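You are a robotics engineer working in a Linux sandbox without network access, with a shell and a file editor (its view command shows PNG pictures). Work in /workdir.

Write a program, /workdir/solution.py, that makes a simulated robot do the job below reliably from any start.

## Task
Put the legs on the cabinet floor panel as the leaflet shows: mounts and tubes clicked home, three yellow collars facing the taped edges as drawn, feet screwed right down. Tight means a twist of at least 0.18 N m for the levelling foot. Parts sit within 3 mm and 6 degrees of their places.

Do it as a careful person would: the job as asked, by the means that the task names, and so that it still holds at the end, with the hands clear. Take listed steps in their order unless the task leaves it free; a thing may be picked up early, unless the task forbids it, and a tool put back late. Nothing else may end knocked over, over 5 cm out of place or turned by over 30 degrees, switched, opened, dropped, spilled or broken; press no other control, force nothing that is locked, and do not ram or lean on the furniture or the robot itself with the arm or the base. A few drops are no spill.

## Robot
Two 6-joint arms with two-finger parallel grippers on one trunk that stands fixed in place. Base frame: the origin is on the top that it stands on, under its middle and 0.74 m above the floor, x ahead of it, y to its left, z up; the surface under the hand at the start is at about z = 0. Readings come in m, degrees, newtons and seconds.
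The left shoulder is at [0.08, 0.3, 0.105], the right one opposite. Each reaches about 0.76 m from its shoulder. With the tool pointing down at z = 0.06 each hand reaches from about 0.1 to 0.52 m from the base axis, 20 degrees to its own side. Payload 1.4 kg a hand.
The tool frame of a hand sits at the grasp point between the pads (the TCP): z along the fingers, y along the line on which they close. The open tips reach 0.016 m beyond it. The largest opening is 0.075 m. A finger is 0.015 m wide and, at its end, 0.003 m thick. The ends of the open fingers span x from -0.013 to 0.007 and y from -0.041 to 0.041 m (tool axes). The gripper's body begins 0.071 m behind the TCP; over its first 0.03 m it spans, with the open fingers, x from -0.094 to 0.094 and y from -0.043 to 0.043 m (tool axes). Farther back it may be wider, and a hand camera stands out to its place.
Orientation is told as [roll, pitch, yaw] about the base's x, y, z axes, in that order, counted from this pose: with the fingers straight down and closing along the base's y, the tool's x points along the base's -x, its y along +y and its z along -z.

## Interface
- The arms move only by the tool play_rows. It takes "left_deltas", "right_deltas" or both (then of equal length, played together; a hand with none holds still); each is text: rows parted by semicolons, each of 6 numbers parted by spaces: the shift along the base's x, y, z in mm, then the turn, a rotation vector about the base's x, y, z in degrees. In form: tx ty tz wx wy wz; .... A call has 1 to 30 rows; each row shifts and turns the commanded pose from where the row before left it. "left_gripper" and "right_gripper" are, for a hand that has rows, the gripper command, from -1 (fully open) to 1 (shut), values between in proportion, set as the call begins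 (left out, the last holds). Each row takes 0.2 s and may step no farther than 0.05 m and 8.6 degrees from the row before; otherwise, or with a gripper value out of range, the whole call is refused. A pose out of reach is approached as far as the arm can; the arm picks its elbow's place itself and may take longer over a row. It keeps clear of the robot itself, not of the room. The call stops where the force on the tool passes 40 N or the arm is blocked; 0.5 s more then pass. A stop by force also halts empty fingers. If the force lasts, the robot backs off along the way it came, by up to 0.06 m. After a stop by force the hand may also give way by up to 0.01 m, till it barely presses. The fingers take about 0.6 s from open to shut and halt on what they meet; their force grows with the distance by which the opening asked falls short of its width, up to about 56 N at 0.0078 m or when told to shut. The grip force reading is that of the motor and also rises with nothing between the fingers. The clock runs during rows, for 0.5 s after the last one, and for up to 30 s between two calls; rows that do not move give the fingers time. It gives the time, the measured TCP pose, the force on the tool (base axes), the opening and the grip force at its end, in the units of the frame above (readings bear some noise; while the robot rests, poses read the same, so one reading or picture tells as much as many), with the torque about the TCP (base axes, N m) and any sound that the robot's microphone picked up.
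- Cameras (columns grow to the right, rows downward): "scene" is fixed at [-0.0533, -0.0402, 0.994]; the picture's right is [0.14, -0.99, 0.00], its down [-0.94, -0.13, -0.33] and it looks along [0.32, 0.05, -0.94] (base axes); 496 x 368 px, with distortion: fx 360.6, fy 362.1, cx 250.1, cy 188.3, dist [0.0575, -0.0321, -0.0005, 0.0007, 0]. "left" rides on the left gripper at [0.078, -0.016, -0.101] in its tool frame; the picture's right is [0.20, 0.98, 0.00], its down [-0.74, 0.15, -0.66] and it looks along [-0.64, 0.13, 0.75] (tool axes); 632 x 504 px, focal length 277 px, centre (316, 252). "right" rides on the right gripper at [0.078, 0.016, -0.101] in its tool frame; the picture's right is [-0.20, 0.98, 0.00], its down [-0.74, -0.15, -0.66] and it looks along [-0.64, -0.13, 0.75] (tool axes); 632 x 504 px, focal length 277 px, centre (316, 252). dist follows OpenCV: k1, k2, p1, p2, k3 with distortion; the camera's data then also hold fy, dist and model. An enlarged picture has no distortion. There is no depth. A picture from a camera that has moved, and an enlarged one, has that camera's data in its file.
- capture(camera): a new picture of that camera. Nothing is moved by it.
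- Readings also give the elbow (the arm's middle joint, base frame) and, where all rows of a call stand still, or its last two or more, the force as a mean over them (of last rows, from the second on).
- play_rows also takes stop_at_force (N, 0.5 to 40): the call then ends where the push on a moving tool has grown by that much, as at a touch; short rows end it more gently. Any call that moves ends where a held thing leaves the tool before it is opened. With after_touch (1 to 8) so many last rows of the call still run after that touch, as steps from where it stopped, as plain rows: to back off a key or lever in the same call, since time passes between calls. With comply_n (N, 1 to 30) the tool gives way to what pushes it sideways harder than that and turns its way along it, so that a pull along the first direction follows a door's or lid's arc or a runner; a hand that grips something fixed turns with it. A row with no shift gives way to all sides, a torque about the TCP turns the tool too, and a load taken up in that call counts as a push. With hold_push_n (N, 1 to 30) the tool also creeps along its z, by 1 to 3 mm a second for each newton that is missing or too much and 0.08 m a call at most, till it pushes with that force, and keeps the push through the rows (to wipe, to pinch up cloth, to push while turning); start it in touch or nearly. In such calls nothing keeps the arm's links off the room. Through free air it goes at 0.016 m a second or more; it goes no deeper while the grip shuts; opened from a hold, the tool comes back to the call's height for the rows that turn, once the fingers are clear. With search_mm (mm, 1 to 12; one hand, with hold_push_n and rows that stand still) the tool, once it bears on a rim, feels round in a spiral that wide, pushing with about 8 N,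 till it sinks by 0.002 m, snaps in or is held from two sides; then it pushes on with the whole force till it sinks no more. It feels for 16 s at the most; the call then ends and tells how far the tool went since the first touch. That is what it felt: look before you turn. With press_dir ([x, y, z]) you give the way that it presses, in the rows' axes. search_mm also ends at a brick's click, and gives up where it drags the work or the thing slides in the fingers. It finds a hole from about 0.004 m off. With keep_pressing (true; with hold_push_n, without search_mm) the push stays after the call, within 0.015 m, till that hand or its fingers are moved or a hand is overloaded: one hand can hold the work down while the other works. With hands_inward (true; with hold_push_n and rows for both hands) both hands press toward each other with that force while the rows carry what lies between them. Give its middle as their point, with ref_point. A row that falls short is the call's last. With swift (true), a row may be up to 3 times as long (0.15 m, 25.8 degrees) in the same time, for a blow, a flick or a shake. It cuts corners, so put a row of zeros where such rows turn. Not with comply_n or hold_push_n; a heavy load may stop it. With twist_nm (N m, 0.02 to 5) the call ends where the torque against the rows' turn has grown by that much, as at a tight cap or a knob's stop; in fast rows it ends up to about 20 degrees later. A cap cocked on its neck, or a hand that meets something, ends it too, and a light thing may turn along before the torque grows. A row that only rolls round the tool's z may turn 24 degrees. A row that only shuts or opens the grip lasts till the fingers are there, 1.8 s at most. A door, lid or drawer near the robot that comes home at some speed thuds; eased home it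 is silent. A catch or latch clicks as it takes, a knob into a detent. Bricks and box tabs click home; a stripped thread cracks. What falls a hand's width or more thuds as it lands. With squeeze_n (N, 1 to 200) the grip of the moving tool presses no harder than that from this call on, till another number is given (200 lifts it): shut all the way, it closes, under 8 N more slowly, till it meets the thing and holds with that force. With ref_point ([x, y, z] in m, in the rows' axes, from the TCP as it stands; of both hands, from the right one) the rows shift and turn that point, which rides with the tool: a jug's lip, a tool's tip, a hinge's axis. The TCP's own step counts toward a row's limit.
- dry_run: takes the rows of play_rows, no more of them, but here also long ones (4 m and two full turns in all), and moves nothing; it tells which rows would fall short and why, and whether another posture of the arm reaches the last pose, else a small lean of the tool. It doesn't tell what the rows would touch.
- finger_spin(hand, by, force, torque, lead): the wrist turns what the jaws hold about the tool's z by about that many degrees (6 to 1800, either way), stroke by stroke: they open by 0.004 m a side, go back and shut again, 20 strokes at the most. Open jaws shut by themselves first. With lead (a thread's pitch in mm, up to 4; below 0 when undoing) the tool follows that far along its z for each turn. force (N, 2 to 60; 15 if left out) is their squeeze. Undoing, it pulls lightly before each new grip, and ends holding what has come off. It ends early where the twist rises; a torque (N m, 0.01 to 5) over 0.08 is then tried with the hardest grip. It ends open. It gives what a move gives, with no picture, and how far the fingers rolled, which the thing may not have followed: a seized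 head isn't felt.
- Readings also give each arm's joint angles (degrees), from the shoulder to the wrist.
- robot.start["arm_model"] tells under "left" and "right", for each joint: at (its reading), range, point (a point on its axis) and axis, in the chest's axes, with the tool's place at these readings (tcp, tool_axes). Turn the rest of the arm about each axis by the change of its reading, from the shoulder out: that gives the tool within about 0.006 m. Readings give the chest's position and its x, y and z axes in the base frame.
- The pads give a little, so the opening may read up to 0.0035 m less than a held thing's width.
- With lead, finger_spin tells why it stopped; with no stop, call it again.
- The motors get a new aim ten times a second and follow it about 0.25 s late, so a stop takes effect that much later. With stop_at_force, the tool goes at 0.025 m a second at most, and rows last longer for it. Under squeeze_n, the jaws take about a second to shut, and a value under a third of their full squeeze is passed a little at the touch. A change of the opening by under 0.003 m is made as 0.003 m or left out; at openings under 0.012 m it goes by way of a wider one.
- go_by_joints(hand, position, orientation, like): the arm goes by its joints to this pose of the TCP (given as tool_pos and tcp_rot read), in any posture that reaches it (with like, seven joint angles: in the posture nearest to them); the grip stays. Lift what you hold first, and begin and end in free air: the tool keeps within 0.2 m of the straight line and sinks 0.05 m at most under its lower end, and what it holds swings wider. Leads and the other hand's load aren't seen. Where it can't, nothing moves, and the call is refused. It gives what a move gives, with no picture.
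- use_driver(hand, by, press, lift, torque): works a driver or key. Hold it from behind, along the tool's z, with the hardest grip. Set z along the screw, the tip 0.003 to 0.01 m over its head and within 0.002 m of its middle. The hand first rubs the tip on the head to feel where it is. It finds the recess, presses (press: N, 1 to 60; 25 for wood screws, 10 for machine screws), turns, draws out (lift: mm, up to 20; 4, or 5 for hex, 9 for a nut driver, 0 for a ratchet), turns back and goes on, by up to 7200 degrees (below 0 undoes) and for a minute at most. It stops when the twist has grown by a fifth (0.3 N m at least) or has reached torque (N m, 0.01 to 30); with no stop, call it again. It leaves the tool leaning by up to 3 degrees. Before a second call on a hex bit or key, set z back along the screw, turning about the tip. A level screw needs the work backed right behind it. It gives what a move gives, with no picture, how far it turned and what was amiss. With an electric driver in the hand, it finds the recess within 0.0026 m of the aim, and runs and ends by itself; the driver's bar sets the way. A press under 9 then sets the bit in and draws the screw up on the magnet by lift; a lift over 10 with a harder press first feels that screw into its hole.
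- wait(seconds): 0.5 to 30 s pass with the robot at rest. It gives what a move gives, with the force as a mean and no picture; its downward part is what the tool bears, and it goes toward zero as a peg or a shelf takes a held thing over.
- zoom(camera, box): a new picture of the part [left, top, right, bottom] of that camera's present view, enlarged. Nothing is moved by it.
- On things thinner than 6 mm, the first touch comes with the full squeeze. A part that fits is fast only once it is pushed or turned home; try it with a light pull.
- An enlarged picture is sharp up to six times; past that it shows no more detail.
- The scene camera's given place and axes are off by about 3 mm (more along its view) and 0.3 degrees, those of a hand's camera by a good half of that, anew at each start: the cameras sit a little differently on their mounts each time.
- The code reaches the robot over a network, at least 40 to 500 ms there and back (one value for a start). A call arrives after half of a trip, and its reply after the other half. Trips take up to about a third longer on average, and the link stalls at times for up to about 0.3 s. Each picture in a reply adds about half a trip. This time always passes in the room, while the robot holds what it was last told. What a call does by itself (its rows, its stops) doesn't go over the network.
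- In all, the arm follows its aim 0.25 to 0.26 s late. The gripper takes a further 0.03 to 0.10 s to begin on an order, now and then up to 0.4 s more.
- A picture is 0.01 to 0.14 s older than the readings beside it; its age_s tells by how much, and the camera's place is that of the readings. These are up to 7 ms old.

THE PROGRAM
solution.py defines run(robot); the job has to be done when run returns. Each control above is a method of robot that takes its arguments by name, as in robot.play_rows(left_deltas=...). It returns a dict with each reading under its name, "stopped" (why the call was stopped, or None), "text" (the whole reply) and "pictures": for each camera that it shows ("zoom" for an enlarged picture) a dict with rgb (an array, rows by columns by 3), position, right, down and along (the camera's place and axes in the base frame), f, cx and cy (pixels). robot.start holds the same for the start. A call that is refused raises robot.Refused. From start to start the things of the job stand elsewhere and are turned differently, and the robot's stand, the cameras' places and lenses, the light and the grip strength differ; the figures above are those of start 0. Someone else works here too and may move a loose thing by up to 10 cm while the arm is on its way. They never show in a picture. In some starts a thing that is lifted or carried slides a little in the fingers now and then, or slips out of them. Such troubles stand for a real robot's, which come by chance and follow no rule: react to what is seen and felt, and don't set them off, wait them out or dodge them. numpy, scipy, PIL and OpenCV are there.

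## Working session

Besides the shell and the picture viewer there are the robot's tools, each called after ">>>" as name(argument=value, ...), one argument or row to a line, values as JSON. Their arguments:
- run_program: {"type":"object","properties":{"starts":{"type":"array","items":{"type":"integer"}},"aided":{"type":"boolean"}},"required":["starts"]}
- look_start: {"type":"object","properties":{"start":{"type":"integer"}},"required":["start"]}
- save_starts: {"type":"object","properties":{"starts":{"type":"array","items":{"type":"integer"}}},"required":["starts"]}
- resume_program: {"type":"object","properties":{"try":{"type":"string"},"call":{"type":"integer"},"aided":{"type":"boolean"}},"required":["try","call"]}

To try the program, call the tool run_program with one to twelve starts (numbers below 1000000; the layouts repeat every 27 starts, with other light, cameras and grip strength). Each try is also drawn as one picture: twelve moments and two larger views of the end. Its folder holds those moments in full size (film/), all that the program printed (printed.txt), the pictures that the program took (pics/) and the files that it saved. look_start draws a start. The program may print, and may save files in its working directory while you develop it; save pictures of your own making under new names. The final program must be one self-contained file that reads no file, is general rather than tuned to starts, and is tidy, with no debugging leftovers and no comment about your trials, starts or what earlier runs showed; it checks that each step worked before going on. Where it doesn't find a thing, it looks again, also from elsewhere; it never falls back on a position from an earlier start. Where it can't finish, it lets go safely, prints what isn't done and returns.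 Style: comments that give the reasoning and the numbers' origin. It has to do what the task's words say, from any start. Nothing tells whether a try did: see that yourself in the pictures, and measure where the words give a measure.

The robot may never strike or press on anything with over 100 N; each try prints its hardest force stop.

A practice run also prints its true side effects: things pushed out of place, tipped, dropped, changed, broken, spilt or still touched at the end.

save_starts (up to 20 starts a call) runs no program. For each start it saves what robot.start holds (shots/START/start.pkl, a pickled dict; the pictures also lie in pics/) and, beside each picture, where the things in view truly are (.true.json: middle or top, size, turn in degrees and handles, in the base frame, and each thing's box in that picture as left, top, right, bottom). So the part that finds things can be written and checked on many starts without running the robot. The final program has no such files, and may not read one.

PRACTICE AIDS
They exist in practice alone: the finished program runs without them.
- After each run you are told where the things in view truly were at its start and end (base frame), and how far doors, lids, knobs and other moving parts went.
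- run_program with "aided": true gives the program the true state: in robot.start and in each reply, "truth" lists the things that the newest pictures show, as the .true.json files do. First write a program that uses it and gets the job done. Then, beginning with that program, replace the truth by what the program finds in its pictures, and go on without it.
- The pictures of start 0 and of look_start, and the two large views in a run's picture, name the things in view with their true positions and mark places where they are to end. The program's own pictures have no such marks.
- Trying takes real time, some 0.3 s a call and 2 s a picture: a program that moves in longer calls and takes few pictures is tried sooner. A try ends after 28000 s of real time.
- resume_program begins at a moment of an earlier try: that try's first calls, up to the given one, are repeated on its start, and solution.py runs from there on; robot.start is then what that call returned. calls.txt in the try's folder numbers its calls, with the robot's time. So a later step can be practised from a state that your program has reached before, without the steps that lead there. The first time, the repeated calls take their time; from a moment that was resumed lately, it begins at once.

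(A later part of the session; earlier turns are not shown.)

```bash
cd /workdir && cat dev/g_survey.py
```

```text
# The table is mapped in cells of 4 mm, over all that the hands can reach.
CELL = 0.004
MAP_X, MAP_Y = np.arange(-0.1, 0.8, CELL), np.arange(-0.6, 0.7, CELL)
# The black kinds' radii (mm) at these heights (m) when they stand on the table.
LEVELS = (0.008, 0.02, 0.032, 0.05, 0.07, 0.095)
PROFILES = {"mount": (26, 22, 22, 0, 0, 0), "foot": (13, 13, 26, 0, 0, 0), "tube": (18,) * 6}
# The arms' base plates and the scene camera's pole.
ROBOT_STANDS = [prism(rectangle(24, 96, y - 100, y + 100), 0, 20) for y in (300, -300)] + [prism(circle(45), 0, 20)]


# A part's lie is its tilt and, before that, its spin about its axis (degrees). These are the lies
# in which the shapes rest, each with the tilt from which the part, let go, comes nearer to standing.
STANDING = (0, 0)
FALLEN = {"mount": {(106, 0): 35, (180, 0): 110}, "tube": {(87, 0): 0}, "foot": {(61, 0): 0, (180, 0): 100},
          "collar": {(90, 180): 25, (90, 86): 25, (90, -86): 25, (191, 180): 112}}


@functools.lru_cache
def tipped(kind, tilt, spin):
    """A part's pose when it rests on the origin, tipped toward x."""
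    turn = rot([0, np.radians(tilt), 0]) @ about_z(spin)
    return Pose(-np.r_[turn[:2, 2] * HEIGHTS[kind] / 2, (np.vstack(SHAPES[kind]) @ turn[2]).min()], turn)


class Part:
    lie = STANDING

    def __init__(self, kind, pose, lie=STANDING):
        self.kind, self.pose, self.lie = kind, pose, lie

    @property
    def fallen(self):
        return self.lie != STANDING

    def pieces(self):
        return [(COLOURS[self.kind], SHAPES[self.kind])]

    def solids(self):
        return [self.pose(solid) for solid in SHAPES[self.kind]]

    def middle(self):
        return self.pose([-0.009 * (self.kind == "collar"), 0, HEIGHTS[self.kind] / 2])

    def ground(self):
        """The frame that it rests on."""
        return self.pose * tipped(self.kind, *self.lie).inv()

    def covers(self, point):
        """Whether it is so near to a point on the table that no other part can rest there."""
        axis = self.pose(np.outer(np.linspace(0, HEIGHTS[self.kind], 5), UP))
        return np.linalg.norm((axis - point)[:, :2], axis=1).min() < (0.026 if self.fallen else 0.038)


def resting(kind, ground, lie=STANDING):
    return Part(kind, ground * tipped(kind, *lie), lie)


def solids_of(parts):
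    return [solid for part in parts for solid in part.solids()]


def colour_masks(view):
    """Where a picture shows the green mat, and black and yellow things.

    Ratios of colours hold in sun and shadow: in logarithms the mat's green exceeds its red and
    blue by 0.14 to 0.27 and that of grey things by under 0.08; yellow has 0.8 more red than blue,
    and even under glare 0.4 more than the mat has in that camera."""
    if not view.masks:
        red, green, blue = np.log(cv2.GaussianBlur(view.rgb.astype(np.float32), (0, 0), 1.2) + 6).transpose(2, 0, 1)
        yellow = red - blue > 0.75
        mat = (green - (red + blue) / 2 > 0.12) & ~yellow & (view.hidden == 0)
        level, tint = (np.median(green[mat]), np.median((red - blue)[mat])) if mat.any() else (4.4, 0.1)
        view.masks = {"mat": mat & (green > level - 1.6) & (red - blue < tint + 0.35), "yellow": yellow,
                      "black": (green < level - 1.6) | (~mat & ~yellow & (green < level - 0.25))}
    return view.masks


def on_level(view, image, z):
    """A picture laid on the map's cells at a height; 0 where they are out of view."""
    camera = np.array([[view.f, 0, view.centre[0]], [0, view.f, view.centre[1]], [0, 0, 1]]) @ view.pose.R.T
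    mapping = camera @ np.c_[[0, CELL, 0], [CELL, 0, 0], [MAP_X[0], MAP_Y[0], z] - view.pose.p]
    laid = cv2.warpPerspective(image.astype(np.float32), mapping, (len(MAP_Y), len(MAP_X)),
                               flags=cv2.INTER_LINEAR | cv2.WARP_INVERSE_MAP)
    depth = mapping[2, 0] * np.arange(len(MAP_Y)) + mapping[2, 1] * np.arange(len(MAP_X))[:, None] + mapping[2, 2]
    return laid * (depth > 0.04)


def mat_seen(views, z):
    """The map's cells through which, at a height, some picture shows the mat."""
    mats = [cv2.erode(colour_masks(view)["mat"].astype(np.uint8), np.ones((5, 5))) for view in views]
    return np.any([on_level(view, mat, z) > 0.9 for view, mat in zip(views, mats)], axis=0)


def table_edge(views):
    """The y at which the mat ends on the left, beyond the left arm's base plate."""
    lengths = CELL * mat_seen(views, 0.0)[(MAP_X > 0) & (MAP_X < 0.6)].sum(0)
    return min(MAP_Y[(MAP_Y > 0.4) & (lengths < 0.12)], default=MAP_Y[-1])


def footprints(solids, border):
    """The map's cells that lie under the solids or within the border (m) of them."""
    under = np.zeros((len(MAP_X), len(MAP_Y)), np.uint8)
    for solid in solids:
        cells = (solid[:, 1::-1] - [MAP_Y[0], MAP_X[0]]) / CELL
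        cv2.fillConvexPoly(under, np.round(cells[hull_of(cells)]).astype(np.int32), 1)
    return cv2.dilate(under, np.ones((2 * round(border / CELL) + 1,) * 2)) > 0


def disc_mean(grid, inner, outer):
    """The mean of a map over a ring (radii in mm) round each cell."""
    radii = 1000 * CELL * np.hypot(*np.mgrid[-12:13, -12:13])
    ring = ((radii >= inner) & (radii <= outer)).astype(np.float32)
    return cv2.filter2D(grid, -1, ring / ring.sum())


def collar_match(grid, yaw):
    """By how much a map is fuller under a collar's ring and plate than in and round them, at each cell."""
    x, y = np.tensordot(about_z(-yaw)[:2, :2], 1000 * CELL * np.mgrid[-12:13, -12:13], 1)
    radii = np.hypot(x, y)
    within = ((abs(radii - 20.5) < 2.5) & (x < 15)) | ((abs(x + 29) < 2.5) & (abs(y) < 20))
    # Seen only at a slant, the ring looks filled, so its inside counts for little.
    around = ((abs(radii - 33) < 4) & (x > -18)) + 0.4 * ((radii < 11) | ((abs(y) < 8) & (x > 0) & (radii < 29)))
    return cv2.filter2D(grid, -1, within / within.sum() - around / around.sum())


def fallen_match(grid, kind, lie, yaw):
    """By how much a map is fuller under a fallen part than round it, at each cell."""
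    solids = resting(kind, flat_pose(MAP_X[18], MAP_Y[18], 0, yaw), lie).solids()
    within, near, far = (footprints(solids, border)[:37, :37] for border in (0, 0.004, 0.016))
    return cv2.filter2D(grid, -1, within / within.sum() - (far & ~near) / (far & ~near).sum())


def likely_places(views, others, panel, fallen):
    """(score, part), best first: places where all pictures show a kind's colour within its
    shape, and some show another just round it. Fallen parts are left out unless asked for."""
    def laid(view, mask, z):
        return np.where(on_panel, on_level(view, mask, z + PANEL_TOP), on_level(view, mask, z))

    on_panel = footprints([panel(PANEL_SHAPE)], 0)
    votes = {colour: np.zeros((len(LEVELS), len(MAP_X), len(MAP_Y)), np.float32) for colour in ("black", "yellow")}
    seen = np.zeros_like(votes["black"])
    for view in views:
        masks, clear = colour_masks(view), (view.hidden | cover(view, others, 1)) == 0
        for level, z in enumerate(LEVELS):
            seen[level] += laid(view, clear, z)
            for colour in votes:
                votes[colour][level] += laid(view, masks[colour] & clear, z)
    on_table = disc_mean(np.float32(mat_seen(views, 0.0) | on_panel), 36, 48) > 0.3
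    places, possible = [], on_table & ~footprints(ROBOT_STANDS, 0.015) & (abs(MAP_X[:, None] - 0.365) < 0.335)
    for kind, colour in COLOURS.items():
        full = (votes[colour] / (seen + 0.1)) ** 2
        for lie in [STANDING, *FALLEN[kind]] if fallen else [STANDING]:
            if lie != STANDING:
                by_turn = [fallen_match(full[1], kind, lie, yaw) for yaw in range(0, 360, 15)]
            elif kind == "collar":
                by_turn = [collar_match(full[0], yaw) for yaw in range(0, 360, 15)]
            else:
                by_turn = [np.mean([(disc_mean(grid, 0, r - 3) if r else 0) * len(LEVELS) / np.count_nonzero(PROFILES[kind])
                                    - disc_mean(grid, r + 4 if r else 0, max(r + 14, 30))
                                    for grid, r in zip(full, PROFILES[kind])], axis=0)]
            score, yaws = np.max(by_turn, axis=0), 15 * np.argmax(by_turn, axis=0)
            peaks = (score == cv2.dilate(score, np.ones((7, 7)))) & (score > (0.15 if lie == STANDING else 0.3)) & possible
            places += [(score[i, j], resting(kind, flat_pose(MAP_X[i], MAP_Y[j], PANEL_TOP * on_panel[i, j], yaws[i, j]), lie))
                       for i, j in zip(*np.nonzero(peaks))]
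    return sorted(places, key=lambda place: -place[0])


def clearest(views, part, others, count):
    """The views that show most pixels of a part."""
    def pixels(view):
        if not view.inside(view.project(part.middle())) or view.depth(part.middle()) < 0.06:
            return 0.0
        shown = cover(view, part.solids())
        clear = shown & ~(view.hidden | cover(view, others))
        return clear.sum() * (clear.sum() / (shown.sum() + 1)) ** 3

    worth = np.array([pixels(view) for view in views])
    return [views[i] for i in np.argsort(-worth)[:count] if worth[i] > 60]


def fit_resting(views, part, others, spreads, turns=(0,), leaning=False):
    """Fit a part that rests within 3 spreads (mm) of its pose; returns the share and length seen."""
    def fit(spread, turn):
        frame = part.ground() * flat_pose(0, 0, 0, turn)
        pose = resting(part.kind, frame, part.lie).pose
        freedom = freedom_about(pose, frame, (spread, spread, 2.0 if leaning else 0.5), (0.1, 3.0 if leaning else 0.1, 8))
        sweep = (0, 1, 5) if part.fallen or part.kind in ("mount", "collar") else (0, 1)
        return fit_outline(views, part.pieces(), pose, freedom, others, sweep, 0.0005)

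    part.pose, share, length = best_of(itertools.starmap(fit, itertools.product(spreads, turns)), 1.0 if part.fallen else 0.8)
    return share, length


def likeliest(views, rivals, others, least):
    """Of some (score, part) for one spot, the part that agrees best with the pictures, or None."""
    best, to_beat = None, 0.62    # a fallen part's outline has to agree this well, and better than any other's
    for score, part in rivals:
        if part.fallen and to_beat > 0.96:
            break
        period = 360 if part.fallen else {"mount": 90, "collar": 360}.get(part.kind, 1)
        turns = sorted(wrap(np.arange(0, period, 180 if part.kind == "tube" else 45)), key=abs)
        spreads, floor = (4,) if part.fallen else (3,) if part.kind == "collar" else (3, 6), part.ground().p[2]
        # A fallen part may lean on something, but that freedom would also let it mimic a standing one.
        leaning = part.fallen and (best is None or best.fallen)
        share, length = fit_resting(clearest(views, part, others, 3), part, others, spreads, turns, leaning)
        log('      rival', part.kind, part.lie, 1000 * part.ground().p, round(part.ground().yaw), round(score, 2), round(share, 2), round(length, 2))
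        if length < (0.25 if part.fallen else 0.1):
            continue
        if not part.fallen and share > 0.45 and share + score > least:
            best, least, to_beat = part, share + score, share + 0.12
        elif part.fallen and share > to_beat and -0.006 < part.ground().p[2] - floor < 0.014:
            best, to_beat = part, share
    return best


def find_parts(views, wanted, panel, others, least, fallen):
    """Parts on the table or the panel, of the kinds in the list, apart from the known solids.

    least: the merit (outline and fill) asked of a standing part. Parts have 1.25 to 1.9, less
    under glare; other things up to 1."""
    found, missing, tried = [], list(wanted), []
    places = [(score, part, part.ground().p) for score, part in likely_places(views, others, panel, fallen)]
    places = [place for place in places if not place[1].fallen][:80] + [place for place in places if place[1].fallen]
    for _, part, spot in places:
        if part.kind not in missing or part in tried or any(other.covers(spot) for other in found):
            continue
        # Every kind that is likely about here is tried, so that one isn't taken for another.
        rivals = [(score, rival) for score, rival, place in places
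                  if norm((place - spot)[:2]) < 0.015 and rival not in tried and (rival.kind in missing or not rival.fallen)]
        tried += [rival for _, rival in rivals]
        best = likeliest(views, rivals, others + solids_of(found), least)
        if best and best.kind in missing:
            found.append(best)
            missing.remove(best.kind)
    for part in found:
        known = others + solids_of(other for other in found if other is not part)
        fit_resting(clearest(views, part, known, 4), part, known, (1,), leaning=part.fallen)
    return found


def lacking(wanted, parts):
    return list((collections.Counter(wanted) - collections.Counter(part.kind for part in parts)).elements())


def is_gone(view, part, others):
    """Whether a picture shows bare mat in a part's place. Glare, or an arm in the way, proves nothing."""
    if view.depth(part.middle()) < 0.06 or not view.inside(view.project(part.middle())):
        return False
    place = cover(view, part.solids())
    shown = (place & ~(view.hidden | cover(view, others, 2))) > 0
    if shown.sum() < max(150, 0.4 * place.sum()):
        return False
    slack = 2 * int(0.003 * view.scale(part.middle())) + 1
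    bare = cv2.erode(colour_masks(view)["mat"].astype(np.uint8), np.ones((slack, slack)))
    return bare[shown].mean() > 0.35


def loose_parts(views, wanted, panel, fitted, known, least):
    """The parts that the pictures show, given those that were known before (None at the first look)."""
    found = find_parts(views, wanted, panel, fitted, least, False)
    if known is None:
        return found
    # A part that doesn't show up again is still there unless a picture shows its place empty.
    for part in known:
        if (part.kind in lacking(wanted, found) and not any(other.covers(part.ground().p) for other in found)
                and not any(is_gone(view, part, fitted + solids_of(found)) for view in views)):
            found.append(part)
            log('   kept', part.kind, 1000 * part.pose.p)
    # What is new in its place may have fallen there. Each find clears the view of its neighbours.
    found = [part for part in found
             if any((other.kind, other.lie) == (part.kind, part.lie) and norm(other.pose.p - part.pose.p) < 0.012 for other in known)]
    while lacking(wanted, found):
        more = find_parts(views, lacking(wanted, found), panel, fitted + solids_of(found), least, True)
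        if not more:
            break
        found += more
    return found


def clutter_heights(views, known):
    """How high (m) things that aren't among the known solids may stand on each cell.

    A spot is empty if some picture shows the mat through it."""
    heights = np.full((len(MAP_X), len(MAP_Y)), np.inf, np.float32)
    for z in np.arange(0.09, -0.001, -0.015):
        heights[mat_seen(views, z)] = max(z, 0.0)
    heights[footprints(known, 0.012)] = 0
    plates = footprints(ROBOT_STANDS, 0.03)
    heights[plates] = np.minimum(heights[plates], 0.02)
    # What was never seen through (leaflets, the room beyond the mat) is taken to be the taller
    # the wider it is: it rises about as steeply as the leaflet leans.
    inside = CELL * cv2.distanceTransform(np.isinf(heights).astype(np.uint8), cv2.DIST_L2, 5)
    heights = np.where(inside > 0, 0.09 + 2.0 * np.maximum(inside - 0.03, 0), heights).astype(np.float32)
    return cv2.dilate(cv2.morphologyEx(heights, cv2.MORPH_OPEN, np.ones((3, 3))), np.ones((5, 5)))
```

```bash
cd /workdir && cat dev/h_plan.py
```

```text
# How each kind is held and where it goes. Lengths in m, from the part's origin or the table.
#   grasp: the TCP's height on the part; the fingertips, 0.016 beyond it, then clear what is below.
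#   opening: about 0.01 a side more than its width.   width: what the fingers read on it.
#   period: its symmetry (degrees).   seat: its height when home.
#   entry: how far above home it meets the rim that it goes into.
#   push: the force (N) that the arm should be good for there; catches take 17 to 28 N.
Handling = collections.namedtuple("Handling", "grasp opening width period seat entry push")
HANDLING = {
    "mount": Handling(0.035, 0.062, 0.0422, 90, 0.009, 0.009, 32),
    "tube": Handling(0.092, 0.054, 0.0343, 10, 0.022, 0.022, 32),
    "collar": Handling(0.0195, 0.062, 0.0415, 360, 0.084, 0.042, 8),
    "foot": Handling(0.036, 0.072, 0.0525, 10, 0.1, 0.026, 16),
}
# As the leaflet draws it: the two collars at the FRONT tape face it, the far one at the END tape faces that.
COLLAR_YAWS = {0: 90.0, 2: 0.0, 3: 0.0}
LEANS, TURNS = (-42, -35, -28, -21, -14, -7, 0, 8, 15, 20, 25, 30, 35, 42, 50), range(0, 360, 10)    # of a grasp, in degrees
# A fallen part is held where it is widest, a tube near either end: the heights on its axis, and the turns on it.
RIGHTING_GRIPS = {"mount": ((0.011,), (0, 90, 180, 270)), "tube": ((0.085, 0.035), TURNS), "foot": ((0.03,), TURNS),
                  "collar": ((0.009,), (-20, -10, 0, 10, 20, 90, 160, 170, 180, 190, 200, 270))}
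HOVER = 0.04      # from this far above its grasp the open fingers clear any part's top
PARKED = np.array([0.27, 0.33, 0.23])    # the idle left hand: up and aside, but not beyond the mat, where other things stand
# (x, y, radius, top) of the arms' shoulders, the camera's pole and its foot.
ROBOT_POSTS = [(0.06, 0.3, 0.035, 0.12), (0.06, -0.3, 0.035, 0.12), (0, 0, 0.025, 1.0), (0, 0, 0.048, 0.06)]

Move = collections.namedtuple("Move", "cost arm part grasp goal leg")


def filled(box):
    """Points at most 15 mm apart throughout a solid with two rings of four corners."""
    corners = box[[0, 1, 3, 2, 4, 5, 7, 6]].reshape(2, 2, 2, 3)
    for axis in range(3):
        low, high = np.take(corners, 0, axis), np.take(corners, 1, axis)
        corners = np.linspace(low, high, int(np.linalg.norm(high - low, axis=-1).max() / 0.015) + 2, axis=axis)
    return corners.reshape(-1, 3)


def hand_points(arm, gap):
    """The fingers, the gripper's body, the wrist and the camera, in the tool's frame."""
    wrist, camera = prism(rectangle(-35, 35, -35, 35), -190, -130), prism(rectangle(-19, 19, -19, 19), -34, 4)
    return np.vstack([filled(box) for box in hand_solids(gap) + [wrist, arm.lens_place(camera)]])


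def posts_of(part):
    """Upright cylinders (x, y, radius, top) that hold a part."""
    if part.fallen:
        top, tube = np.vstack(part.solids())[:, 2].max(), part.kind == "tube"
        middles = part.pose(np.outer(np.linspace(0.013, 0.091, 5), UP)) if tube else [part.middle()]
        return [(x, y, 0.022 if tube else 0.032, top) for x, y, _ in middles]
    x, y, _ = part.middle()
    base, top = part.pose.p[2], part.pose.p[2] + HEIGHTS[part.kind]
    return {"mount": [(x, y, 0.036, base + 0.013), (x, y, 0.023, top)], "tube": [(x, y, 0.021, top)],
            "collar": [(x, y, 0.03, top)], "foot": [(x, y, 0.027, top)]}[part.kind]


def opening_for(part):
    return 0.072 if part.fallen and part.kind != "tube" else HANDLING[part.kind].opening


def shortfall(have, want, unit):
    return (max(want - have, 0.0) / unit) ** 2


class Bench:
    """What is known of the table: the panel, the parts on it and off it, and other things."""

    def __init__(self, panel):
        self.panel = panel
        self.fitted = [{} for _ in LEG_PLACES]    # for each leg, kind: its height and turn, as a pose in its seat's frame
        self.loose = []
        self.clutter = np.zeros((len(MAP_X), len(MAP_Y)))
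        self.edge = 0.4       # the y at which the table ends on the left; the arm's base plate reaches so far
        self.setbacks = []    # (arm's side, tool pose, cost) of stances that didn't work
        self.worked_out = {}  # the costs of stances, kept for the present step

    def seat(self, kind, leg):
        yaw = COLLAR_YAWS[leg] if kind == "collar" else 0.0
        return self.panel * flat_pose(*LEG_PLACES[leg, :2], HANDLING[kind].seat - PANEL_TOP, yaw)

    def height(self, kind, leg):
        """How far (m) a fitted part stands above its seat."""
        return self.fitted[leg][kind].p[2]

    def pose_of(self, kind, leg):
        return self.seat(kind, leg) * self.fitted[leg][kind]

    def open_legs(self, kind):
        return [leg for leg in (COLLAR_YAWS if kind == "collar" else range(4)) if kind not in self.fitted[leg]]

    def fitted_parts(self, but_leg=None):
        return [Part(kind, self.pose_of(kind, leg)) for leg, parts in enumerate(self.fitted) if leg != but_leg for kind in parts]

    def pieces(self):
        """The panel with all that is fitted to it, as pieces in its own frame, from the back to the front."""
        solids = {"black": [], "yellow": []}
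        for leg, parts in enumerate(self.fitted):
            if not parts:
                solids["black"] += [prism(circle(1000 * HOLE_RADIUS, *1000 * hole[:2]), 0, 0) for hole in HOLES[4 * leg:4 * leg + 4]]
            for kind in parts:    # a mount's pegs are out of sight
                pose = self.panel.inv() * self.pose_of(kind, leg)
                solids[COLOURS[kind]] += [pose(solid) for solid in SHAPES[kind][:2 if kind == "mount" else None]]
        return [("white", [PANEL_FACE])] + [piece for piece in solids.items() if piece[1]]

    def posts(self, but_part=None, but_leg=None):
        parts = [part for part in self.loose if part is not but_part] + self.fitted_parts(but_leg)
        return np.array(ROBOT_POSTS + [post for part in parts for post in posts_of(part)])

    def clearance(self, points, posts, floor_weight=1.0):
        """How far (m) the points stay from what is known, and how far above what may be there."""
        aside = np.hypot(points[:, 0, None] - posts[:, 0], points[:, 1, None] - posts[:, 1]) - posts[:, 2]
        local = self.panel.inv()(points)
        known = min(np.maximum(aside, points[:, 2, None] - posts[:, 3]).min(), floor_weight * points[:, 2].min(),
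                    np.maximum(np.abs(local[:, :2]).max(1) - PANEL_SHAPE.max(), floor_weight * local[:, 2]).min())
        cells = np.clip(np.round((points[:, :2] - [MAP_X[0], MAP_Y[0]]) / CELL).astype(int), 0, np.array(self.clutter.shape) - 1)
        heights = self.clutter[cells[:, 0], cells[:, 1]]
        return known, np.where(heights > 0, points[:, 2] - heights, 1.0).min()

    def side_room(self, arm, q, points):
        """How far (m) an arm and its hand's points stay from what may stand 0.035 m beside the table."""
        tool, _, at = arm.kin.forward(q)
        return self.edge + 0.035 - max(at[2:5, 1].max() + 0.055, tool(points)[:, 1].max())

    def stance_cost(self, arm, pose, rise, points, posts, push=0):
        """How awkward it is to push (N) with the tool at a pose and to work up to rise above it; inf if it can't be."""
        # The top is tried a little farther out, to leave room for corrections.
        top = pose.raised(rise).shifted(about_z(arm.azimuth(pose.p)) @ [0.008, 0, 0])
        if min(arm.kin.margin(arm.kin.inverse(end)) for end in (top, pose)) < -5:
            return np.inf
        # Heights over the table are known better than distances aside, and a touch there is harmless.
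        known, unknown = self.clearance(pose(points), posts, floor_weight=5.0)
        if known < 0.002:
            return np.inf
        low = arm.kin.solve(pose)
        margin = min(arm.kin.margin(low), arm.kin.margin(arm.kin.solve(top)))
        own, room = (arm.own_clearance(low), self.side_room(arm, low, points)) if margin > 2 else (-1.0, -1.0)
        if min(own, room) < 0:
            return np.inf
        # The other arm stands at the mirror image of this one's stand, and the robot keeps the fingers' roots 0.11 m from it.
        other = np.linalg.norm((pose(HAND_BALLS[2:6, :3]) - arm.kin.base * [1, -1, 1])[:, :2], axis=1).min()
        idle = norm((pose.p - PARKED * [1, -arm.outward, 1])[:2])
        return (shortfall(margin, 10, 6) + shortfall(own, 0.014, 0.005) + shortfall(other, 0.125, 0.02) + shortfall(idle, 0.17, 0.02)
                + shortfall(room, 0.03, 0.01) + shortfall(known, 0.013, 0.005) + min(shortfall(unknown, 0.005, 0.01), 8.0)
                + (shortfall(arm.strength(low, pose.p, push), push, push / 5) if push else 0.0))

    def regret(self, arm, pose):
        """What a stance costs for being like those that didn't work; from 25 on it is ruled out."""
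        cost = sum(weight * np.exp(-(norm(pose.twist_to(tried)[3:]) / 0.15) ** 2)
                   for side, tried, weight in self.setbacks if side == arm.side and norm(pose.p - tried.p) < 0.015)
        return cost if cost < 25 else np.inf

    def stances(self, arms, kind, pose, rise, posts, push=0):
        """Costs of holding a part at a pose, by arm, lean and turn on the part."""
        key = (kind, pose.p.tobytes(), pose.R.tobytes(), rise, posts.tobytes(), push)
        if key not in self.worked_out:
            costs = self.worked_out[key] = np.full((len(arms), len(LEANS), len(TURNS)), np.inf)
            for a, arm in enumerate(arms):
                points = hand_points(arm, HANDLING[kind].opening)
                for k, turn in enumerate(TURNS if norm(pose.p - arm.kin.base) < 0.68 else ()):
                    askew = abs(wrap(pose.yaw + turn - arm.azimuth(pose.p)))
                    for b, lean in enumerate(LEANS if askew < 115 else ()):
                        cost = self.stance_cost(arm, pose * grasp_on(kind, turn, lean), rise, points, posts, push)
                        costs[a, b, k] = cost + (lean / 35) ** 2 + (askew / 80) ** 2
        costs = self.worked_out[key].copy()
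        if any(norm((pose.p - tried.p)[:2]) < 0.015 for _, tried, _ in self.setbacks):
            for a, b, k in np.argwhere(np.isfinite(costs)):
                costs[a, b, k] += self.regret(arms[a], pose * grasp_on(kind, TURNS[k], LEANS[b]))
        return costs

    def resting_places(self, part):
        """Where a part could be set down on the way: on the panel between the legs, or on bare mat."""
        places = [self.panel([x, y, 0]) for x in (-0.08, -0.04, 0, 0.04) for y in (-0.08, -0.04, 0, 0.04, 0.08)
                  if min(abs(x), abs(y)) < 0.02]
        places += [self.panel([x, y, -PANEL_TOP]) for x in np.arange(-0.13, 0.1, 0.06) for y in (-0.19, 0.19)]
        places += [self.panel([-0.19, y, -PANEL_TOP]) for y in (-0.1, -0.05, 0, 0.05)]
        here = part.ground().p
        places += [here + about_z(way) @ [far, 0, 0] for far, way in ((0, 0), (0.04, 0), (0.05, -45), (0.05, 45), (0.08, -20))
                   if here[2] < (0.01 if far else 0.02)]
        ring, posts = np.c_[circle(0.038, count=12), np.full(12, 0.01)], self.posts(part)
        return [place for place in places if min(self.clearance(place + ring, posts, 5.0)) > 0.003]

    def resting_poses(self, part, lie):
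        """The poses in which a part could be set down in some lie."""
        poses = [flat_pose(*place, yaw) * tipped(part.kind, *lie) for place in self.resting_places(part) for yaw in range(0, 360, 20)]
        corners, posts = np.vstack(SHAPES[part.kind])[::5], self.posts(part)
        return [pose for pose in poses if min(self.clearance(pose(corners) + 0.004 * UP, posts, 5.0)) > 0.003]

    def righting_move(self, arms, part):
        """The best move toward standing a fallen part up, or None.

        The hand tips it back about the line on which the fingers close. Where the arm can't lean
        that far, it first lays the part down in a place and direction in which it can."""
        kind, spin, posts = part.kind, part.lie[1], self.posts(part)
        (heights, turns), points = RIGHTING_GRIPS[kind], {arm: hand_points(arm, opening_for(part)) for arm in arms}
        lying, righted = self.resting_poses(part, part.lie), self.resting_poses(part, (FALLEN[kind][part.lie], spin))
        grips = list(itertools.product(arms, heights, range(-180, 180, 9)))

        def cost(pose, grip, turn):
            arm, tool = grip[0], pose * righting_grasp(kind, turn, *grip[1:])
            askew = abs(wrap(heading(tool.R[:, 1]) - 90 - arm.azimuth(tool.p)))
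            if tool.R[2, 2] > -0.3 or abs(tool.R[2, 1]) > 0.45 or askew > 115:
                return np.inf
            return (self.stance_cost(arm, tool, HOVER, points[arm], posts) + self.regret(arm, tool)
                    + (1 + tool.R[2, 2]) * 2 + (3 * tool.R[2, 1]) ** 2 + (askew / 80) ** 2)

        @functools.lru_cache(None)
        def costs(upright, grip, side):
            return np.array([cost(pose, grip, side) for pose in (righted if upright else lying)])

        # It is set down with the pads upright, so the spin that the grasp had on it goes into the goal.
        sides = [10 * round(side / 10) for side in (-spin, 180 - spin)]
        takes = [(cost(part.pose, grip, turn), grip, turn, side) for grip in grips for turn in turns for side in sides
                 if abs(wrap(turn - side, HANDLING[kind].period)) <= 20]
        takes, best = [take for take in takes if np.isfinite(take[0])], Move(np.inf, *[None] * 5)
        for upright, goals in ((True, righted), (False, lying)):
            if best.cost < 9.0 or not (takes and righted and lying):
                break
            onward = 0.0 if upright else 2.0 + np.min([costs(False, grip, side) + costs(True, grip, side).min()
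                                                       for grip in grips for side in sides
                                                       if np.isfinite(costs(True, grip, side).min())] or [np.inf], axis=0)
            for take, grip, turn, side in takes:
                total = take + costs(upright, grip, side) + onward
                if total.min() < best.cost:
                    best = Move(total.min(), grip[0], part, righting_grasp(kind, turn, *grip[1:]),
                                goals[total.argmin()] * flat_pose(0, 0, 0, side - turn), None)
        return best if best.arm else None

    def next_move(self, arms, kind):
        """The best move toward fitting the parts of a kind, or None. Standing ones go first, which makes room."""
        fallen = (self.righting_move(arms, part) for part in self.loose if part.kind == kind and part.fallen)
        return self.fitting_move(arms, kind) or next(filter(None, fallen), None)

    def fitting_move(self, arms, kind):
        """The best move toward fitting the standing parts of a kind, or None."""
        handling = HANDLING[kind]
        parts, legs = [part for part in self.loose if part.kind == kind and not part.fallen], self.open_legs(kind)
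        takes = [self.stances(arms, kind, part.pose, HOVER, self.posts(part)) for part in parts]
        puts = [self.stances(arms, kind, self.seat(kind, leg), handling.entry + 0.012, self.posts(but_leg=leg), handling.push)
                for leg in legs]

        def move(take, put, part, goal, leg):
            cost, (a, b, turn, more) = cheapest(take, put, kind)
            return Move(cost, arms[a], part, grasp_on(kind, turn, LEANS[b]), goal * flat_pose(0, 0, 0, more), leg)

        direct = {(i, j): move(takes[i], puts[j], parts[i], self.seat(kind, leg), leg)
                  for i in range(len(parts)) for j, leg in enumerate(legs)}
        if not direct:
            return None
        # Parts are dealt to legs so that few need a second move, and the easiest goes first.
        count = min(len(parts), len(legs))
        deals = [list(zip(some, order)) for some in itertools.combinations(range(len(parts)), count)
                 for order in itertools.permutations(range(len(legs)), count)]
        deal = min(deals, key=lambda pairs: sum(min(direct[pair].cost, 9.0) for pair in pairs))
        best = min((direct[pair] for pair in deal), key=lambda found: found.cost)
        if best.cost > 5.0:    # else no two moves would be better
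            for i, j in deal:
                for place in self.resting_places(parts[i]):
                    rests = self.stances(arms, kind, Pose(place), HOVER, self.posts(parts[i]))
                    for yaw in range(0, handling.period, 10):
                        rest = np.roll(rests, -yaw // 10, axis=2)
                        first = move(takes[i], rest, parts[i], flat_pose(*place, yaw), None)
                        cost = first.cost + cheapest(rest, puts[j], kind)[0] + 2.0
                        if cost < best.cost:
                            best = first._replace(cost=cost)
                if best.cost < 8.0:
                    break
        return best if np.isfinite(best.cost) else None

    def route(self, arm, goal, points, posts, height):
        """Postures up, across and down to a pose, as near to a height (m) as keeps the arm and the points clear."""
        def column(pose, start):
            postures = [start]
            for above in np.arange(0.02, 0.3 - pose.p[2], 0.02):
                posture = arm.within_reach(pose.raised(above))
                if posture is None:
                    break
                postures.append(posture)
            return postures

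        end = arm.within_reach(goal, 1.0)
        if end is None:
            return None
        up, down, best = column(arm.pose, arm.posture()), column(goal, end), (np.inf, None)
        least_room = min(self.side_room(arm, up[0], points), 0.0) - 0.005
        for level in np.r_[height:0.3:0.02, height - 0.02:0.06:-0.02]:
            rise, fall = (postures[:max(round((level - pose.p[2]) / 0.02), 0) + 1]
                          for postures, pose in ((up, arm.pose), (down, goal)))
            across = arm.between(rise[-1], fall[-1])
            # On the way the arm trails and sags by up to 0.015 m.
            gaps = [self.clearance(arm.kin.true_pose(q)(points), posts) for q in across]
            room = min(self.side_room(arm, q, points) for q in rise + across + fall)
            risk = shortfall(room, 0.025, 0.008) + max(shortfall(known, 0.03, 0.01) + min(shortfall(unknown, 0.02, 0.02), 4)
                                                       for known, unknown in gaps)
            cost = risk + 3 * abs(level - height) + (level < height)
            if cost < best[0] and min(known for known, _ in gaps) > 0 and room > least_room:
                best = (cost, (rise[1:], across, fall[-2::-1] if len(fall) > 1 else []))
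            if risk < 0.05:
                break
        return best[1]


def over_rib(kind, turn):
    """A mount has ribs on its diagonals, up to 0.012 m below its rim."""
    return kind == "mount" and abs(wrap(turn, 90)) > 10


def grasp_on(kind, turn, lean):
    """The tool's pose in the part's frame.

    The tool leans back only close to its own stand; there it keeps farther out by gripping with the tips."""
    out = 0.012 * np.sin(np.radians(-lean)) if lean < 0 and kind == "mount" else 0.0
    return tool_pose(about_z(turn) @ [out, 0, HANDLING[kind].grasp + 0.006 * over_rib(kind, turn)], turn, lean)


@functools.lru_cache(None)
def righting_grasp(kind, turn, height, lean):
    """The tool's pose in a fallen part's frame. The tips reach only 0.006 m past the axis, to clear the table."""
    middle = -0.0067 if kind == "collar" and turn % 180 == 90 else 0.0    # between its plate and its tips
    return tool_pose((middle, 0, height), turn, lean) * Pose((0, 0, -0.01))


@functools.lru_cache
def grasp_costs(kind):
    """Costs by lean and turn of the grasp itself: a shallow one over a rib, or fingers near a collar's plate."""
    if kind != "collar":
        return np.array([[2.0 * over_rib(kind, turn) for turn in TURNS] for _ in LEANS])
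    costs = np.full((len(LEANS), len(TURNS)), np.inf)
    for (b, lean), (k, turn) in itertools.product(enumerate(LEANS), enumerate(TURNS)):
        # What of the plate stands out beyond the ring must pass before, behind or under the fingers.
        x, y, z = 1000 * grasp_on(kind, turn, lean).inv()(filled(COLLAR_PLATE)).T
        cuts, fronts, backs, _ = FINGER_CUTS.T
        gap = np.max([np.interp(z, cuts, fronts) - x, x - np.interp(z, cuts, backs), z - cuts[-1]], axis=0)[abs(y) > 21].min(initial=20)
        if abs(wrap(turn, 180)) <= 30 and gap > 4:    # turned farther, a pad would meet the ring's gap
            costs[b, k] = shortfall(gap, 9, 3)
    return costs


def cheapest(take, put, kind):
    """The least cost of one grasp at both ends, and its arm, lean, turn and the part's extra turn."""
    extras, take = range(0, 360, HANDLING[kind].period), take + grasp_costs(kind)
    costs = np.array([take + np.roll(put, -extra // 10, axis=2) for extra in extras])
    e, a, b, k = np.unravel_index(costs.argmin(), costs.shape)
    return costs.min(), (a, b, TURNS[k], extras[e])
```

```bash
cd /workdir && sed -n 1,330p dev/i_job.py
```

```text
TALLEST = 0.11    # a tube, with a little to spare
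# Looks at the panel's holes: m back and aside from its middle, height, turn and lean. They
# spread as widely as the work on the panel does, so that the fitted errors hold there.
CALIBRATION_LOOKS = [(0.06, 0, 0.2, 0, 16), (0.08, 0.06, 0.17, -35, 10), (0.02, 0.09, 0.19, -55, 25), (0, 0, 0.22, 0, 25),
                     (0.03, -0.09, 0.19, 55, 25), (0.08, -0.06, 0.17, 35, 10), (0.12, 0, 0.15, 0, 0), (0.05, 0, 0.15, 0, 30)]
# Looks round the table (the TCP's azimuth, outward, and distance from the arm's stand; the tool's
# turn), chosen so that the cameras' fields cover each side twice. The second round is for when
# something is still missing, and asks less of a find.
SURVEY_ROUNDS = [(1.25, [(-75, 0.21, 60), (-30, 0.25, 60), (-15, 0.21, 60), (-15, 0.21, 0), (0, 0.21, -60)]),
                 (1.08, [(-30, 0.25, -90), (-30, 0.25, -60), (0, 0.25, -60), (-5, 0.38, 0), (-35, 0.4, 0),
                         (-15, 0.25, 30), (0, 0.21, 60)])]
# Aims (mm, along and across the camera's view) for a part that is to drop in. The view is
# least sure along itself, and the chamfers take up a good millimetre.
AIMS = [(0, 0), (1.5, 0), (-1.5, 0), (0, 0), (0, 1.5), (0, -1.5), (3, 0), (-3, 0), (0, 0), (2, 2), (-2, -2), (2, -2), (-2, 2)]
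PITCH, THREAD = 0.003, 0.009    # the foot's thread is right-handed and three turns long
FREE_TURN = 1048    # degrees that a foot runs freely; it begins to bind at 1066 and stops at 1080
# 3 N sideways at a leg's top can lever its mount out of the catch, and a hard grip passes the
# wrist's friction on to it. So a foot is turned with a light squeeze (N), under a steadying push (N).
LIGHT, FIRM, STEADYING = 9, 18, 8    # pads carry a twist of about 0.04 N m for each newton of squeeze
MOST_STEPS, MOST_TROUBLES, MOST_REPEATS, MOST_PLANS = 90, 15, 4, 40    # the job takes about 30 steps
SWINGS = (20, 30, 40, 50, 60, 70)    # degrees to either side that a stroke on a foot may take


class Job:
    def __init__(self, robot):
        self.link = Link(robot)
        self.arms = [Arm(self.link, side, robot.start) for side in ("left", "right")]
        self.whole_scene, self.scene_fix = View(robot.start["pictures"]["scene"]), Pose()
        self.bench = Bench(flat_pose(0.32, 0.09, PANEL_TOP))
        self.bench.clutter += TALLEST
        self.turned = [0.0] * 4    # the degrees by which each foot has been screwed in
        self.tight, self.aligned = set(), set()    # legs whose foot is tight, whose collar was seen to be right
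        self.prepared, self.last_leg = False, 0
        self.stance = None    # (arm's side, tool pose) that is being gone for
        self.repeats = 0      # how often the present step has met with its last trouble
        self.doubts = set()

    # Getting about

    def travel(self, arm, goal, gap=None):
        """Go up, across and down to a pose; the fingers take the gap on the way across."""
        points, lowest = hand_points(arm, max(arm.gap, gap or 0)), 0.17    # an empty hand passes over everything
        if arm.part:
            points, lowest = np.vstack([points, arm.hold(np.vstack(SHAPES[arm.part.kind])[::3])]), min(arm.pose.p[2], goal.p[2])
        route = self.bench.route(arm, goal, points, self.bench.posts(arm.part), lowest)
        if route is None:
            raise Trouble("there is no clear way")
        rise, across, fall = route
        arm.follow(rise)
        arm.follow(across, gap)
        if fall:
            arm.settle(arm.kin.true_pose(across[-1]), 0.004)
            arm.follow(fall)

    def park(self, arm):
        pose = tool_pose(PARKED * [1, arm.outward, 1], 8 * arm.outward, 22)
        if norm(arm.pose.p - pose.p) > 0.04:
            self.travel(arm, pose)

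    def take_turn(self, arm):
        for other in self.arms:
            if other is not arm:
                self.park(other)

    def gets_to(self, arm, pose, rise):
        """Make room for an arm and ask the robot whether it can take a stance; if not, plans leave that out."""
        self.take_turn(arm)
        if arm.would_reach(pose, rise):
            return True
        self.bench.setbacks.append((arm.side, pose, 30.0))
        return False

    # Looking

    def scene(self, points):
        view = View(self.link.enlarged("scene", self.whole_scene, points, 0.17), self.scene_fix)
        view.hidden = cover(view, [solid for arm in self.arms for solid in arm.links()], 3)
        return view

    def look(self, arm, points=None):
        view = arm.look(points)
        view.hidden |= cover(view, [solid for other in self.arms if other is not arm for solid in other.links()], 3)
        return view

    def find_panel(self):
        """The panel as the scene camera first shows it fixes the frame that all else is measured in."""
        for reach in (0.21, 0.3, 0.4):
            guess = self.bench.panel
            panel = panel_in(self.scene(guess(reach / 0.133 * PANEL_SHAPE)), guess)
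            if panel is not None:
                view = self.scene(panel(PANEL_SHAPE))
                panel = vote_for_panel(view, panel, 0.02, np.arange(-3, 3.1, 0.5))
                match = panel and match_holes(view, panel, 0.02)
                if match:
                    self.bench.panel, self.scene_fix = panel, match[0] * view.given.inv()
                    return
        raise Trouble("the panel isn't to be seen")

    def find_panel_again(self):
        """Look for the panel, with all that is fitted to it, up to 0.12 m from where it was."""
        panel, pieces = self.bench.panel, self.bench.pieces()
        view = self.scene(panel(2 * PANEL_SHAPE))
        steps = np.arange(-0.12, 0.121, 0.006)
        twists = np.array([[x, y, 0, 0, 0, turn] for x in steps for y in steps for turn in np.radians(range(-30, 31, 3))])
        outlines = visible_outlines(view, pieces, panel, np.zeros_like(view.hidden))
        score = np.concatenate([sweep_outline(outlines, panel, some, 0.005) for some in np.array_split(twists, 20)])
        for start in (panel, panel.nudged(twists[score.argmax()])):
            freedom = freedom_about(start, start, (2, 2, 0.01), (0.01, 0.01, 1))
            pose, share, _ = fit_outline([view], pieces, start, freedom, (), (0, 1, 5), 0.0006)
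            log('   panel again', pose.p * 1000, round(pose.yaw, 1), round(share, 2))
            if share > 0.55:
                self.bench.panel = flat_pose(*pose.p[:2], PANEL_TOP, pose.yaw)
                return

    def calibrate(self, arm):
        """Learn an arm's errors from pictures of the panel's holes; returns those pictures."""
        panel, taken, shots = self.bench.panel, [], []
        azimuth = arm.azimuth(panel.p)
        farther = 0.6 * max(norm((panel.p - arm.kin.base)[:2]) - 0.42, 0)

        def add_shot(view, q, direction, reach):
            view.pose = arm.kin.correction(q, direction) * view.given * arm.kin.camera_seat()
            match = match_holes(view, panel, reach)
            if match:
                shots.append((q, direction, view.given, *match))

        for back, aside, height, turn, lean in CALIBRATION_LOOKS:
            point = panel.p + about_z(azimuth) @ [-back - farther, aside, height - PANEL_TOP]
            arm.follow(arm.between(arm.posture(), arm.within_reach(tool_pose(point, azimuth + turn, lean))))
            taken.append((self.look(arm), arm.q, arm.direction))
            add_shot(*taken[-1], 0.06)
            if len(shots) == 1:
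                arm.kin.calibrate(shots)
                arm.note(arm.reply)
        # With the errors roughly known, the holes are found in the pictures that failed at first.
        for _ in range(2):
            if shots:
                misfits = arm.kin.calibrate(shots)
            shots.clear()
            for shot in taken:
                add_shot(*shot, 0.03)
        if len(shots) < 4:
            raise Trouble(f"the {arm.side} camera doesn't make out the holes")
        arm.note(arm.reply)
        log('cal', arm.side, misfits, arm.kin.errors[22:25] * 1000)
        save('shots' + arm.side, None, shots=[(q, d, g.p, g.R, s.p, s.R, w) for q, d, g, s, w in shots])
        return [view for view, _, _ in taken]

    def survey(self, views=()):
        """Find the loose parts and map what else is on the table."""
        bench, views, known = self.bench, list(views), self.bench.loose if self.prepared else None
        wanted, fitted = [kind for kind in HANDLING for _ in bench.open_legs(kind)], solids_of(bench.fitted_parts())
        halves = {arm: bench.panel(prism(rectangle(-260, 280, -40 * arm.outward, 420 * arm.outward), 0, 50)) for arm in self.arms}
        for least, looks in SURVEY_ROUNDS:
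            for arm in self.arms:
                self.take_turn(arm)
                views.append(self.scene(halves[arm]))
                for azimuth, distance, turn in looks:
                    point = arm.kin.base * [1, 1, 0] + about_z(azimuth * arm.outward) @ [distance, 0, 0.19]
                    self.travel(arm, tool_pose(point, (azimuth + turn) * arm.outward, 0), FULL_GAP)
                    views.append(self.look(arm))
                    if (azimuth, distance, turn) == looks[0]:    # the arm now hides other things
                        views.append(self.scene(halves[arm]))
            bench.edge = max(bench.edge, table_edge(views))
            bench.loose = loose_parts(views, wanted, bench.panel, fitted, known, least)
            log('survey', len(bench.loose), len(wanted), bench.edge, [(p.kind[0], *np.round(p.pose.p * 1000).astype(int).tolist(), *([p.lie, round(p.ground().yaw)] * p.fallen)) for p in bench.loose])
            if len(bench.loose) == len(wanted):
                break
        save_all('survey', views)
        bench.clutter = clutter_heights(views, solids_of(bench.loose) + [bench.panel(PANEL_SHAPE)])

    def sight_panel(self, arm, leg):
        """The panel's pose as this hand sees it near a leg, and the picture.

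        What is left of the arm's errors goes into this pose, and so cancels in the next short move."""
        bench, view = self.bench, self.look(arm)
        others = solids_of(bench.loose)
        for spread in (2.0, 5.0):
            freedom = freedom_about(bench.panel, bench.seat("mount", leg), (spread, spread, 1), (0.15, 0.15, 0.4 * spread))
            pose, share, length = fit_outline([view], bench.pieces(), bench.panel, freedom, others, (0, 1, 5), 0.0003)
            log('   panel', round(share, 2), round(length, 2), 1000 * (pose(LEG_PLACES[leg]) - bench.panel(LEG_PLACES[leg])), round(pose.yaw - bench.panel.yaw, 2))
            save('panel', view, fits=[(solids, pose) for _, solids in bench.pieces()])
            if share > 0.5 and length > 0.15:
                bench.panel = flat_pose(*pose.p[:2], PANEL_TOP, pose.yaw)
                return pose, view
        raise Moved("the panel isn't where it was")

    def sight_held(self, arm):
        """Measure how the part lies in the fingers; it may have slid."""
        part = arm.part
        view = self.look(arm, np.vstack(part.solids()))
        # Against a background of its own colour a part has no edge.
        alike = solids_of(other for other in self.bench.fitted_parts() + self.bench.loose
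                          if other is not part and COLOURS[other.kind] == COLOURS[part.kind])

        def fit(spread, sweep):
            freedom = freedom_about(part.pose, arm.pose, (spread, 1.2, spread), (0.7, 1.7 * spread, 0))
            freedom[5] = np.r_[0, 0, 0, part.pose.R[:, 2] * np.radians(2 * spread)]
            return fit_outline([view], part.pieces(), part.pose, freedom, alike, sweep)

        rows = (0, 2, 4, 5) if part.kind == "collar" else (0, 1, 2, 4)
        pose, share, length = best_of(map(fit, (1.5, 1.5, 3, 4.5), ((), rows, rows, rows)), 0.9)
        log('   held', round(share, 2), round(length, 2), 1000 * (pose.p - part.pose.p) @ arm.pose.R, np.degrees(part.pose.twist_to(pose)[3:]) @ arm.pose.R, 'y', round(1000 * (arm.pose.inv() * pose)([0, 0, HANDLING[part.kind].grasp])[1], 2))
        save('held', view, fits=[(SHAPES[part.kind], pose)])
        if share < 0.4:
            raise Trouble(f"the {part.kind} can't be made out in the fingers")
        if share > 0.8 and not part.fallen:    # the part's axis marks the middle between the pads
            beside = (arm.pose.inv() * pose)([0, 0, HANDLING[part.kind].grasp])[1]
            arm.kin.jaws = arm.kin.jaws.shifted([0, 0.5 * np.clip(beside, -0.003, 0.003), 0])
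            arm.note(arm.reply)
        part.pose, arm.hold = pose, arm.pose.inv() * pose

    def sight_loose(self, arm, part):
        """Measure a part from close by, and see that the others are still in their places."""
        bench, view = self.bench, self.look(arm)
        everything = bench.loose + bench.fitted_parts()
        others = solids_of(other for other in everything if other is not part)
        freedom = freedom_about(part.pose, part.ground(), (3.5, 3.5, 1.5), (0.3, 2 if part.fallen else 0.3, 5))
        pose, share, length = best_of((fit_outline([view], part.pieces(), part.pose, freedom, others, sweep, 0.0002)
                                       for sweep in ((0, 1, 5), (), (0, 1))), 0.9)
        log('   loose', round(share, 2), round(length, 2), 1000 * (pose.p - part.pose.p), round(pose.yaw - part.pose.yaw, 1))
        save('loose', view, fits=[(SHAPES[part.kind], pose)])
        if share < 0.45 or length < 0.05 or is_gone(view, Part(part.kind, pose), others):
            bench.loose.remove(part)
            raise Moved(f"a {part.kind} isn't where it was")
        part.pose = pose
        if self.repeats > 1:    # surveys have shown twice over what this check took for gone
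            return
        for picture in (view, self.scene(np.array([other.pose.p for other in everything] + list(bench.panel(PANEL_SHAPE))))):
            for other in bench.loose:
                if other is not part and is_gone(picture, other, solids_of(rest for rest in everything if rest is not other)):
                    save('gone', picture, fits=[(SHAPES[other.kind], other.pose)])
                    bench.loose.remove(other)
                    raise Moved(f"a {other.kind} isn't where it was")

    # Handling

    def pick(self, arm, part, grasp):
        self.stance = (arm.side, part.pose * grasp)
        self.travel(arm, (part.pose * grasp).raised(HOVER), opening_for(part))
        for _ in range(3):
            arm.settle((part.pose * grasp).raised(HOVER), 0.003)
            before = part.pose
            self.sight_loose(arm, part)
            if norm(part.pose.p - before.p) < 0.006:
                break
        target = part.pose * grasp
        arm.settle(target.raised(HOVER - 0.008), 0.0015)
        arm.line(target, 0.008)
        arm.settle(target, 0.0012, 3)
        # The fingers centre it between them.
        hold = arm.pose.inv() * part.pose
        arm.grip(0)
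        log('   grip', arm.gap, arm.force, 1000 * arm.pose.twist_to(target)[:3])
        if not -0.004 < arm.gap - HANDLING[part.kind].width < (0.018 if part.fallen else 0.004):
            raise Trouble(f"the fingers missed a {part.kind}")
        arm.part, arm.hold = part, hold.shifted([0, -hold(grasp.p)[1], 0])

    def let_go(self, arm):
        opening, arm.part = opening_for(arm.part), None
        arm.grip(opening)

    def set_down(self, arm, pose):
        """Set the held part on the table or the panel. One that was fallen has to be looked for afterwards."""
        part, self.stance = arm.part, (arm.side, pose * arm.hold.inv())
        self.travel(arm, (pose * arm.hold.inv()).raised(0.025))
        self.sight_held(arm)
        arm.settle((pose * arm.hold.inv()).raised(0.004), 0.0015)
        arm.sink(0.008)
        self.let_go(arm)
        if part.fallen:
            self.bench.loose.remove(part)
        else:
            part.pose = flat_pose(*part.pose.p[:2], pose.p[2], part.pose.yaw)

    def insert(self, arm, leg, goal):
        """Lower the held part into its place until it bears; returns how high (m) it stands above home."""
        part, place = arm.part, self.bench.panel.inv() * goal
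        entry, self.stance = HANDLING[part.kind].entry, (arm.side, goal * arm.hold.inv())
        self.travel(arm, (goal * arm.hold.inv()).raised(entry + 0.02))
        for attempt, aim in enumerate(AIMS):
            if aim == (0, 0):
                arm.settle((goal * arm.hold.inv()).raised(entry + 0.012), 0.002)
                self.sight_held(arm)
                goal = self.sight_panel(arm, leg)[0] * place
            aside = about_z(heading(arm.pose.R[:, 1]) - 90) @ np.r_[aim, 0] / 1000
            arm.settle((goal * arm.hold.inv()).shifted(aside).raised(entry + 0.003), 0.0008, 5)
            log('   aim', aim, 1000 * (part.pose.p - goal.p))
            # A thread would jerk a held foot sideways as it takes, so a foot is let go 0.007 m above it.
            lowest = arm.pose.p[2] - (part.pose.p[2] - goal.p[2]) + THREAD + 0.008
            sunk = arm.sink(entry + 0.003, lowest if part.kind == "foot" else 0.0)
            height = part.pose.p[2] - goal.p[2]
            log('   sunk', round(1000 * sunk), 1000 * (part.pose.p - goal.p), arm.force)
            if height < entry - max(0.0045, 0.25 * entry):
                return height
            arm.shift(sunk)
        raise Trouble(f"a {part.kind} doesn't go in")

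    def fit(self, arm, leg, goal):
        """Bring the held part home; a foot is only set on its thread."""
        part, bench = arm.part, self.bench
        self.last_leg = leg
        height = self.insert(arm, leg, goal)
        clicks = max(self.link.clicks, self.clicks_due()) + 1
        # From here on it stays where it is, whatever happens.
        arm.part = None
        bench.loose.remove(part)
        bench.fitted[leg][part.kind] = Pose().raised(THREAD if part.kind == "foot" else 0)
        self.turned[leg] = 0.0
        if part.kind in ("mount", "tube"):
            arm.press(part.pose.p, lambda: self.link.clicks >= clicks)
        elif part.kind == "collar" and height > 0.002:
            arm.press(part.pose.p, lambda: arm.force[2] > 8)
        log('   home', round(1000 * ((arm.pose * arm.hold).p - goal.p)[2], 1), arm.force, self.link.clicks)
        arm.grip(HANDLING[part.kind].opening)

    def clicks_due(self):
        return sum(kind in parts for parts in self.bench.fitted for kind in ("mount", "tube"))

    def stance_at(self, kind, leg, swings=(0,)):
        """The best arm and grasp for a fitted part, and which of the swings (degrees both ways) it allows."""
        bench, pose = self.bench, self.bench.pose_of(kind, leg)
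        # Where pressing is the whole purpose, the strongest stance is wanted.
        push = 40 if kind in ("mount", "tube") else HANDLING[kind].push
        for _ in range(MOST_PLANS):
            costs = bench.stances(self.arms, kind, pose, 0.025, bench.posts(but_leg=leg), push) + grasp_costs(kind)
            # A short swing means many grips, and each is a chance to nudge the leg.
            costs = np.array([np.max([np.roll(costs, turn // 10, axis=2) for turn in range(-swing, swing + 1, 10)], axis=0)
```

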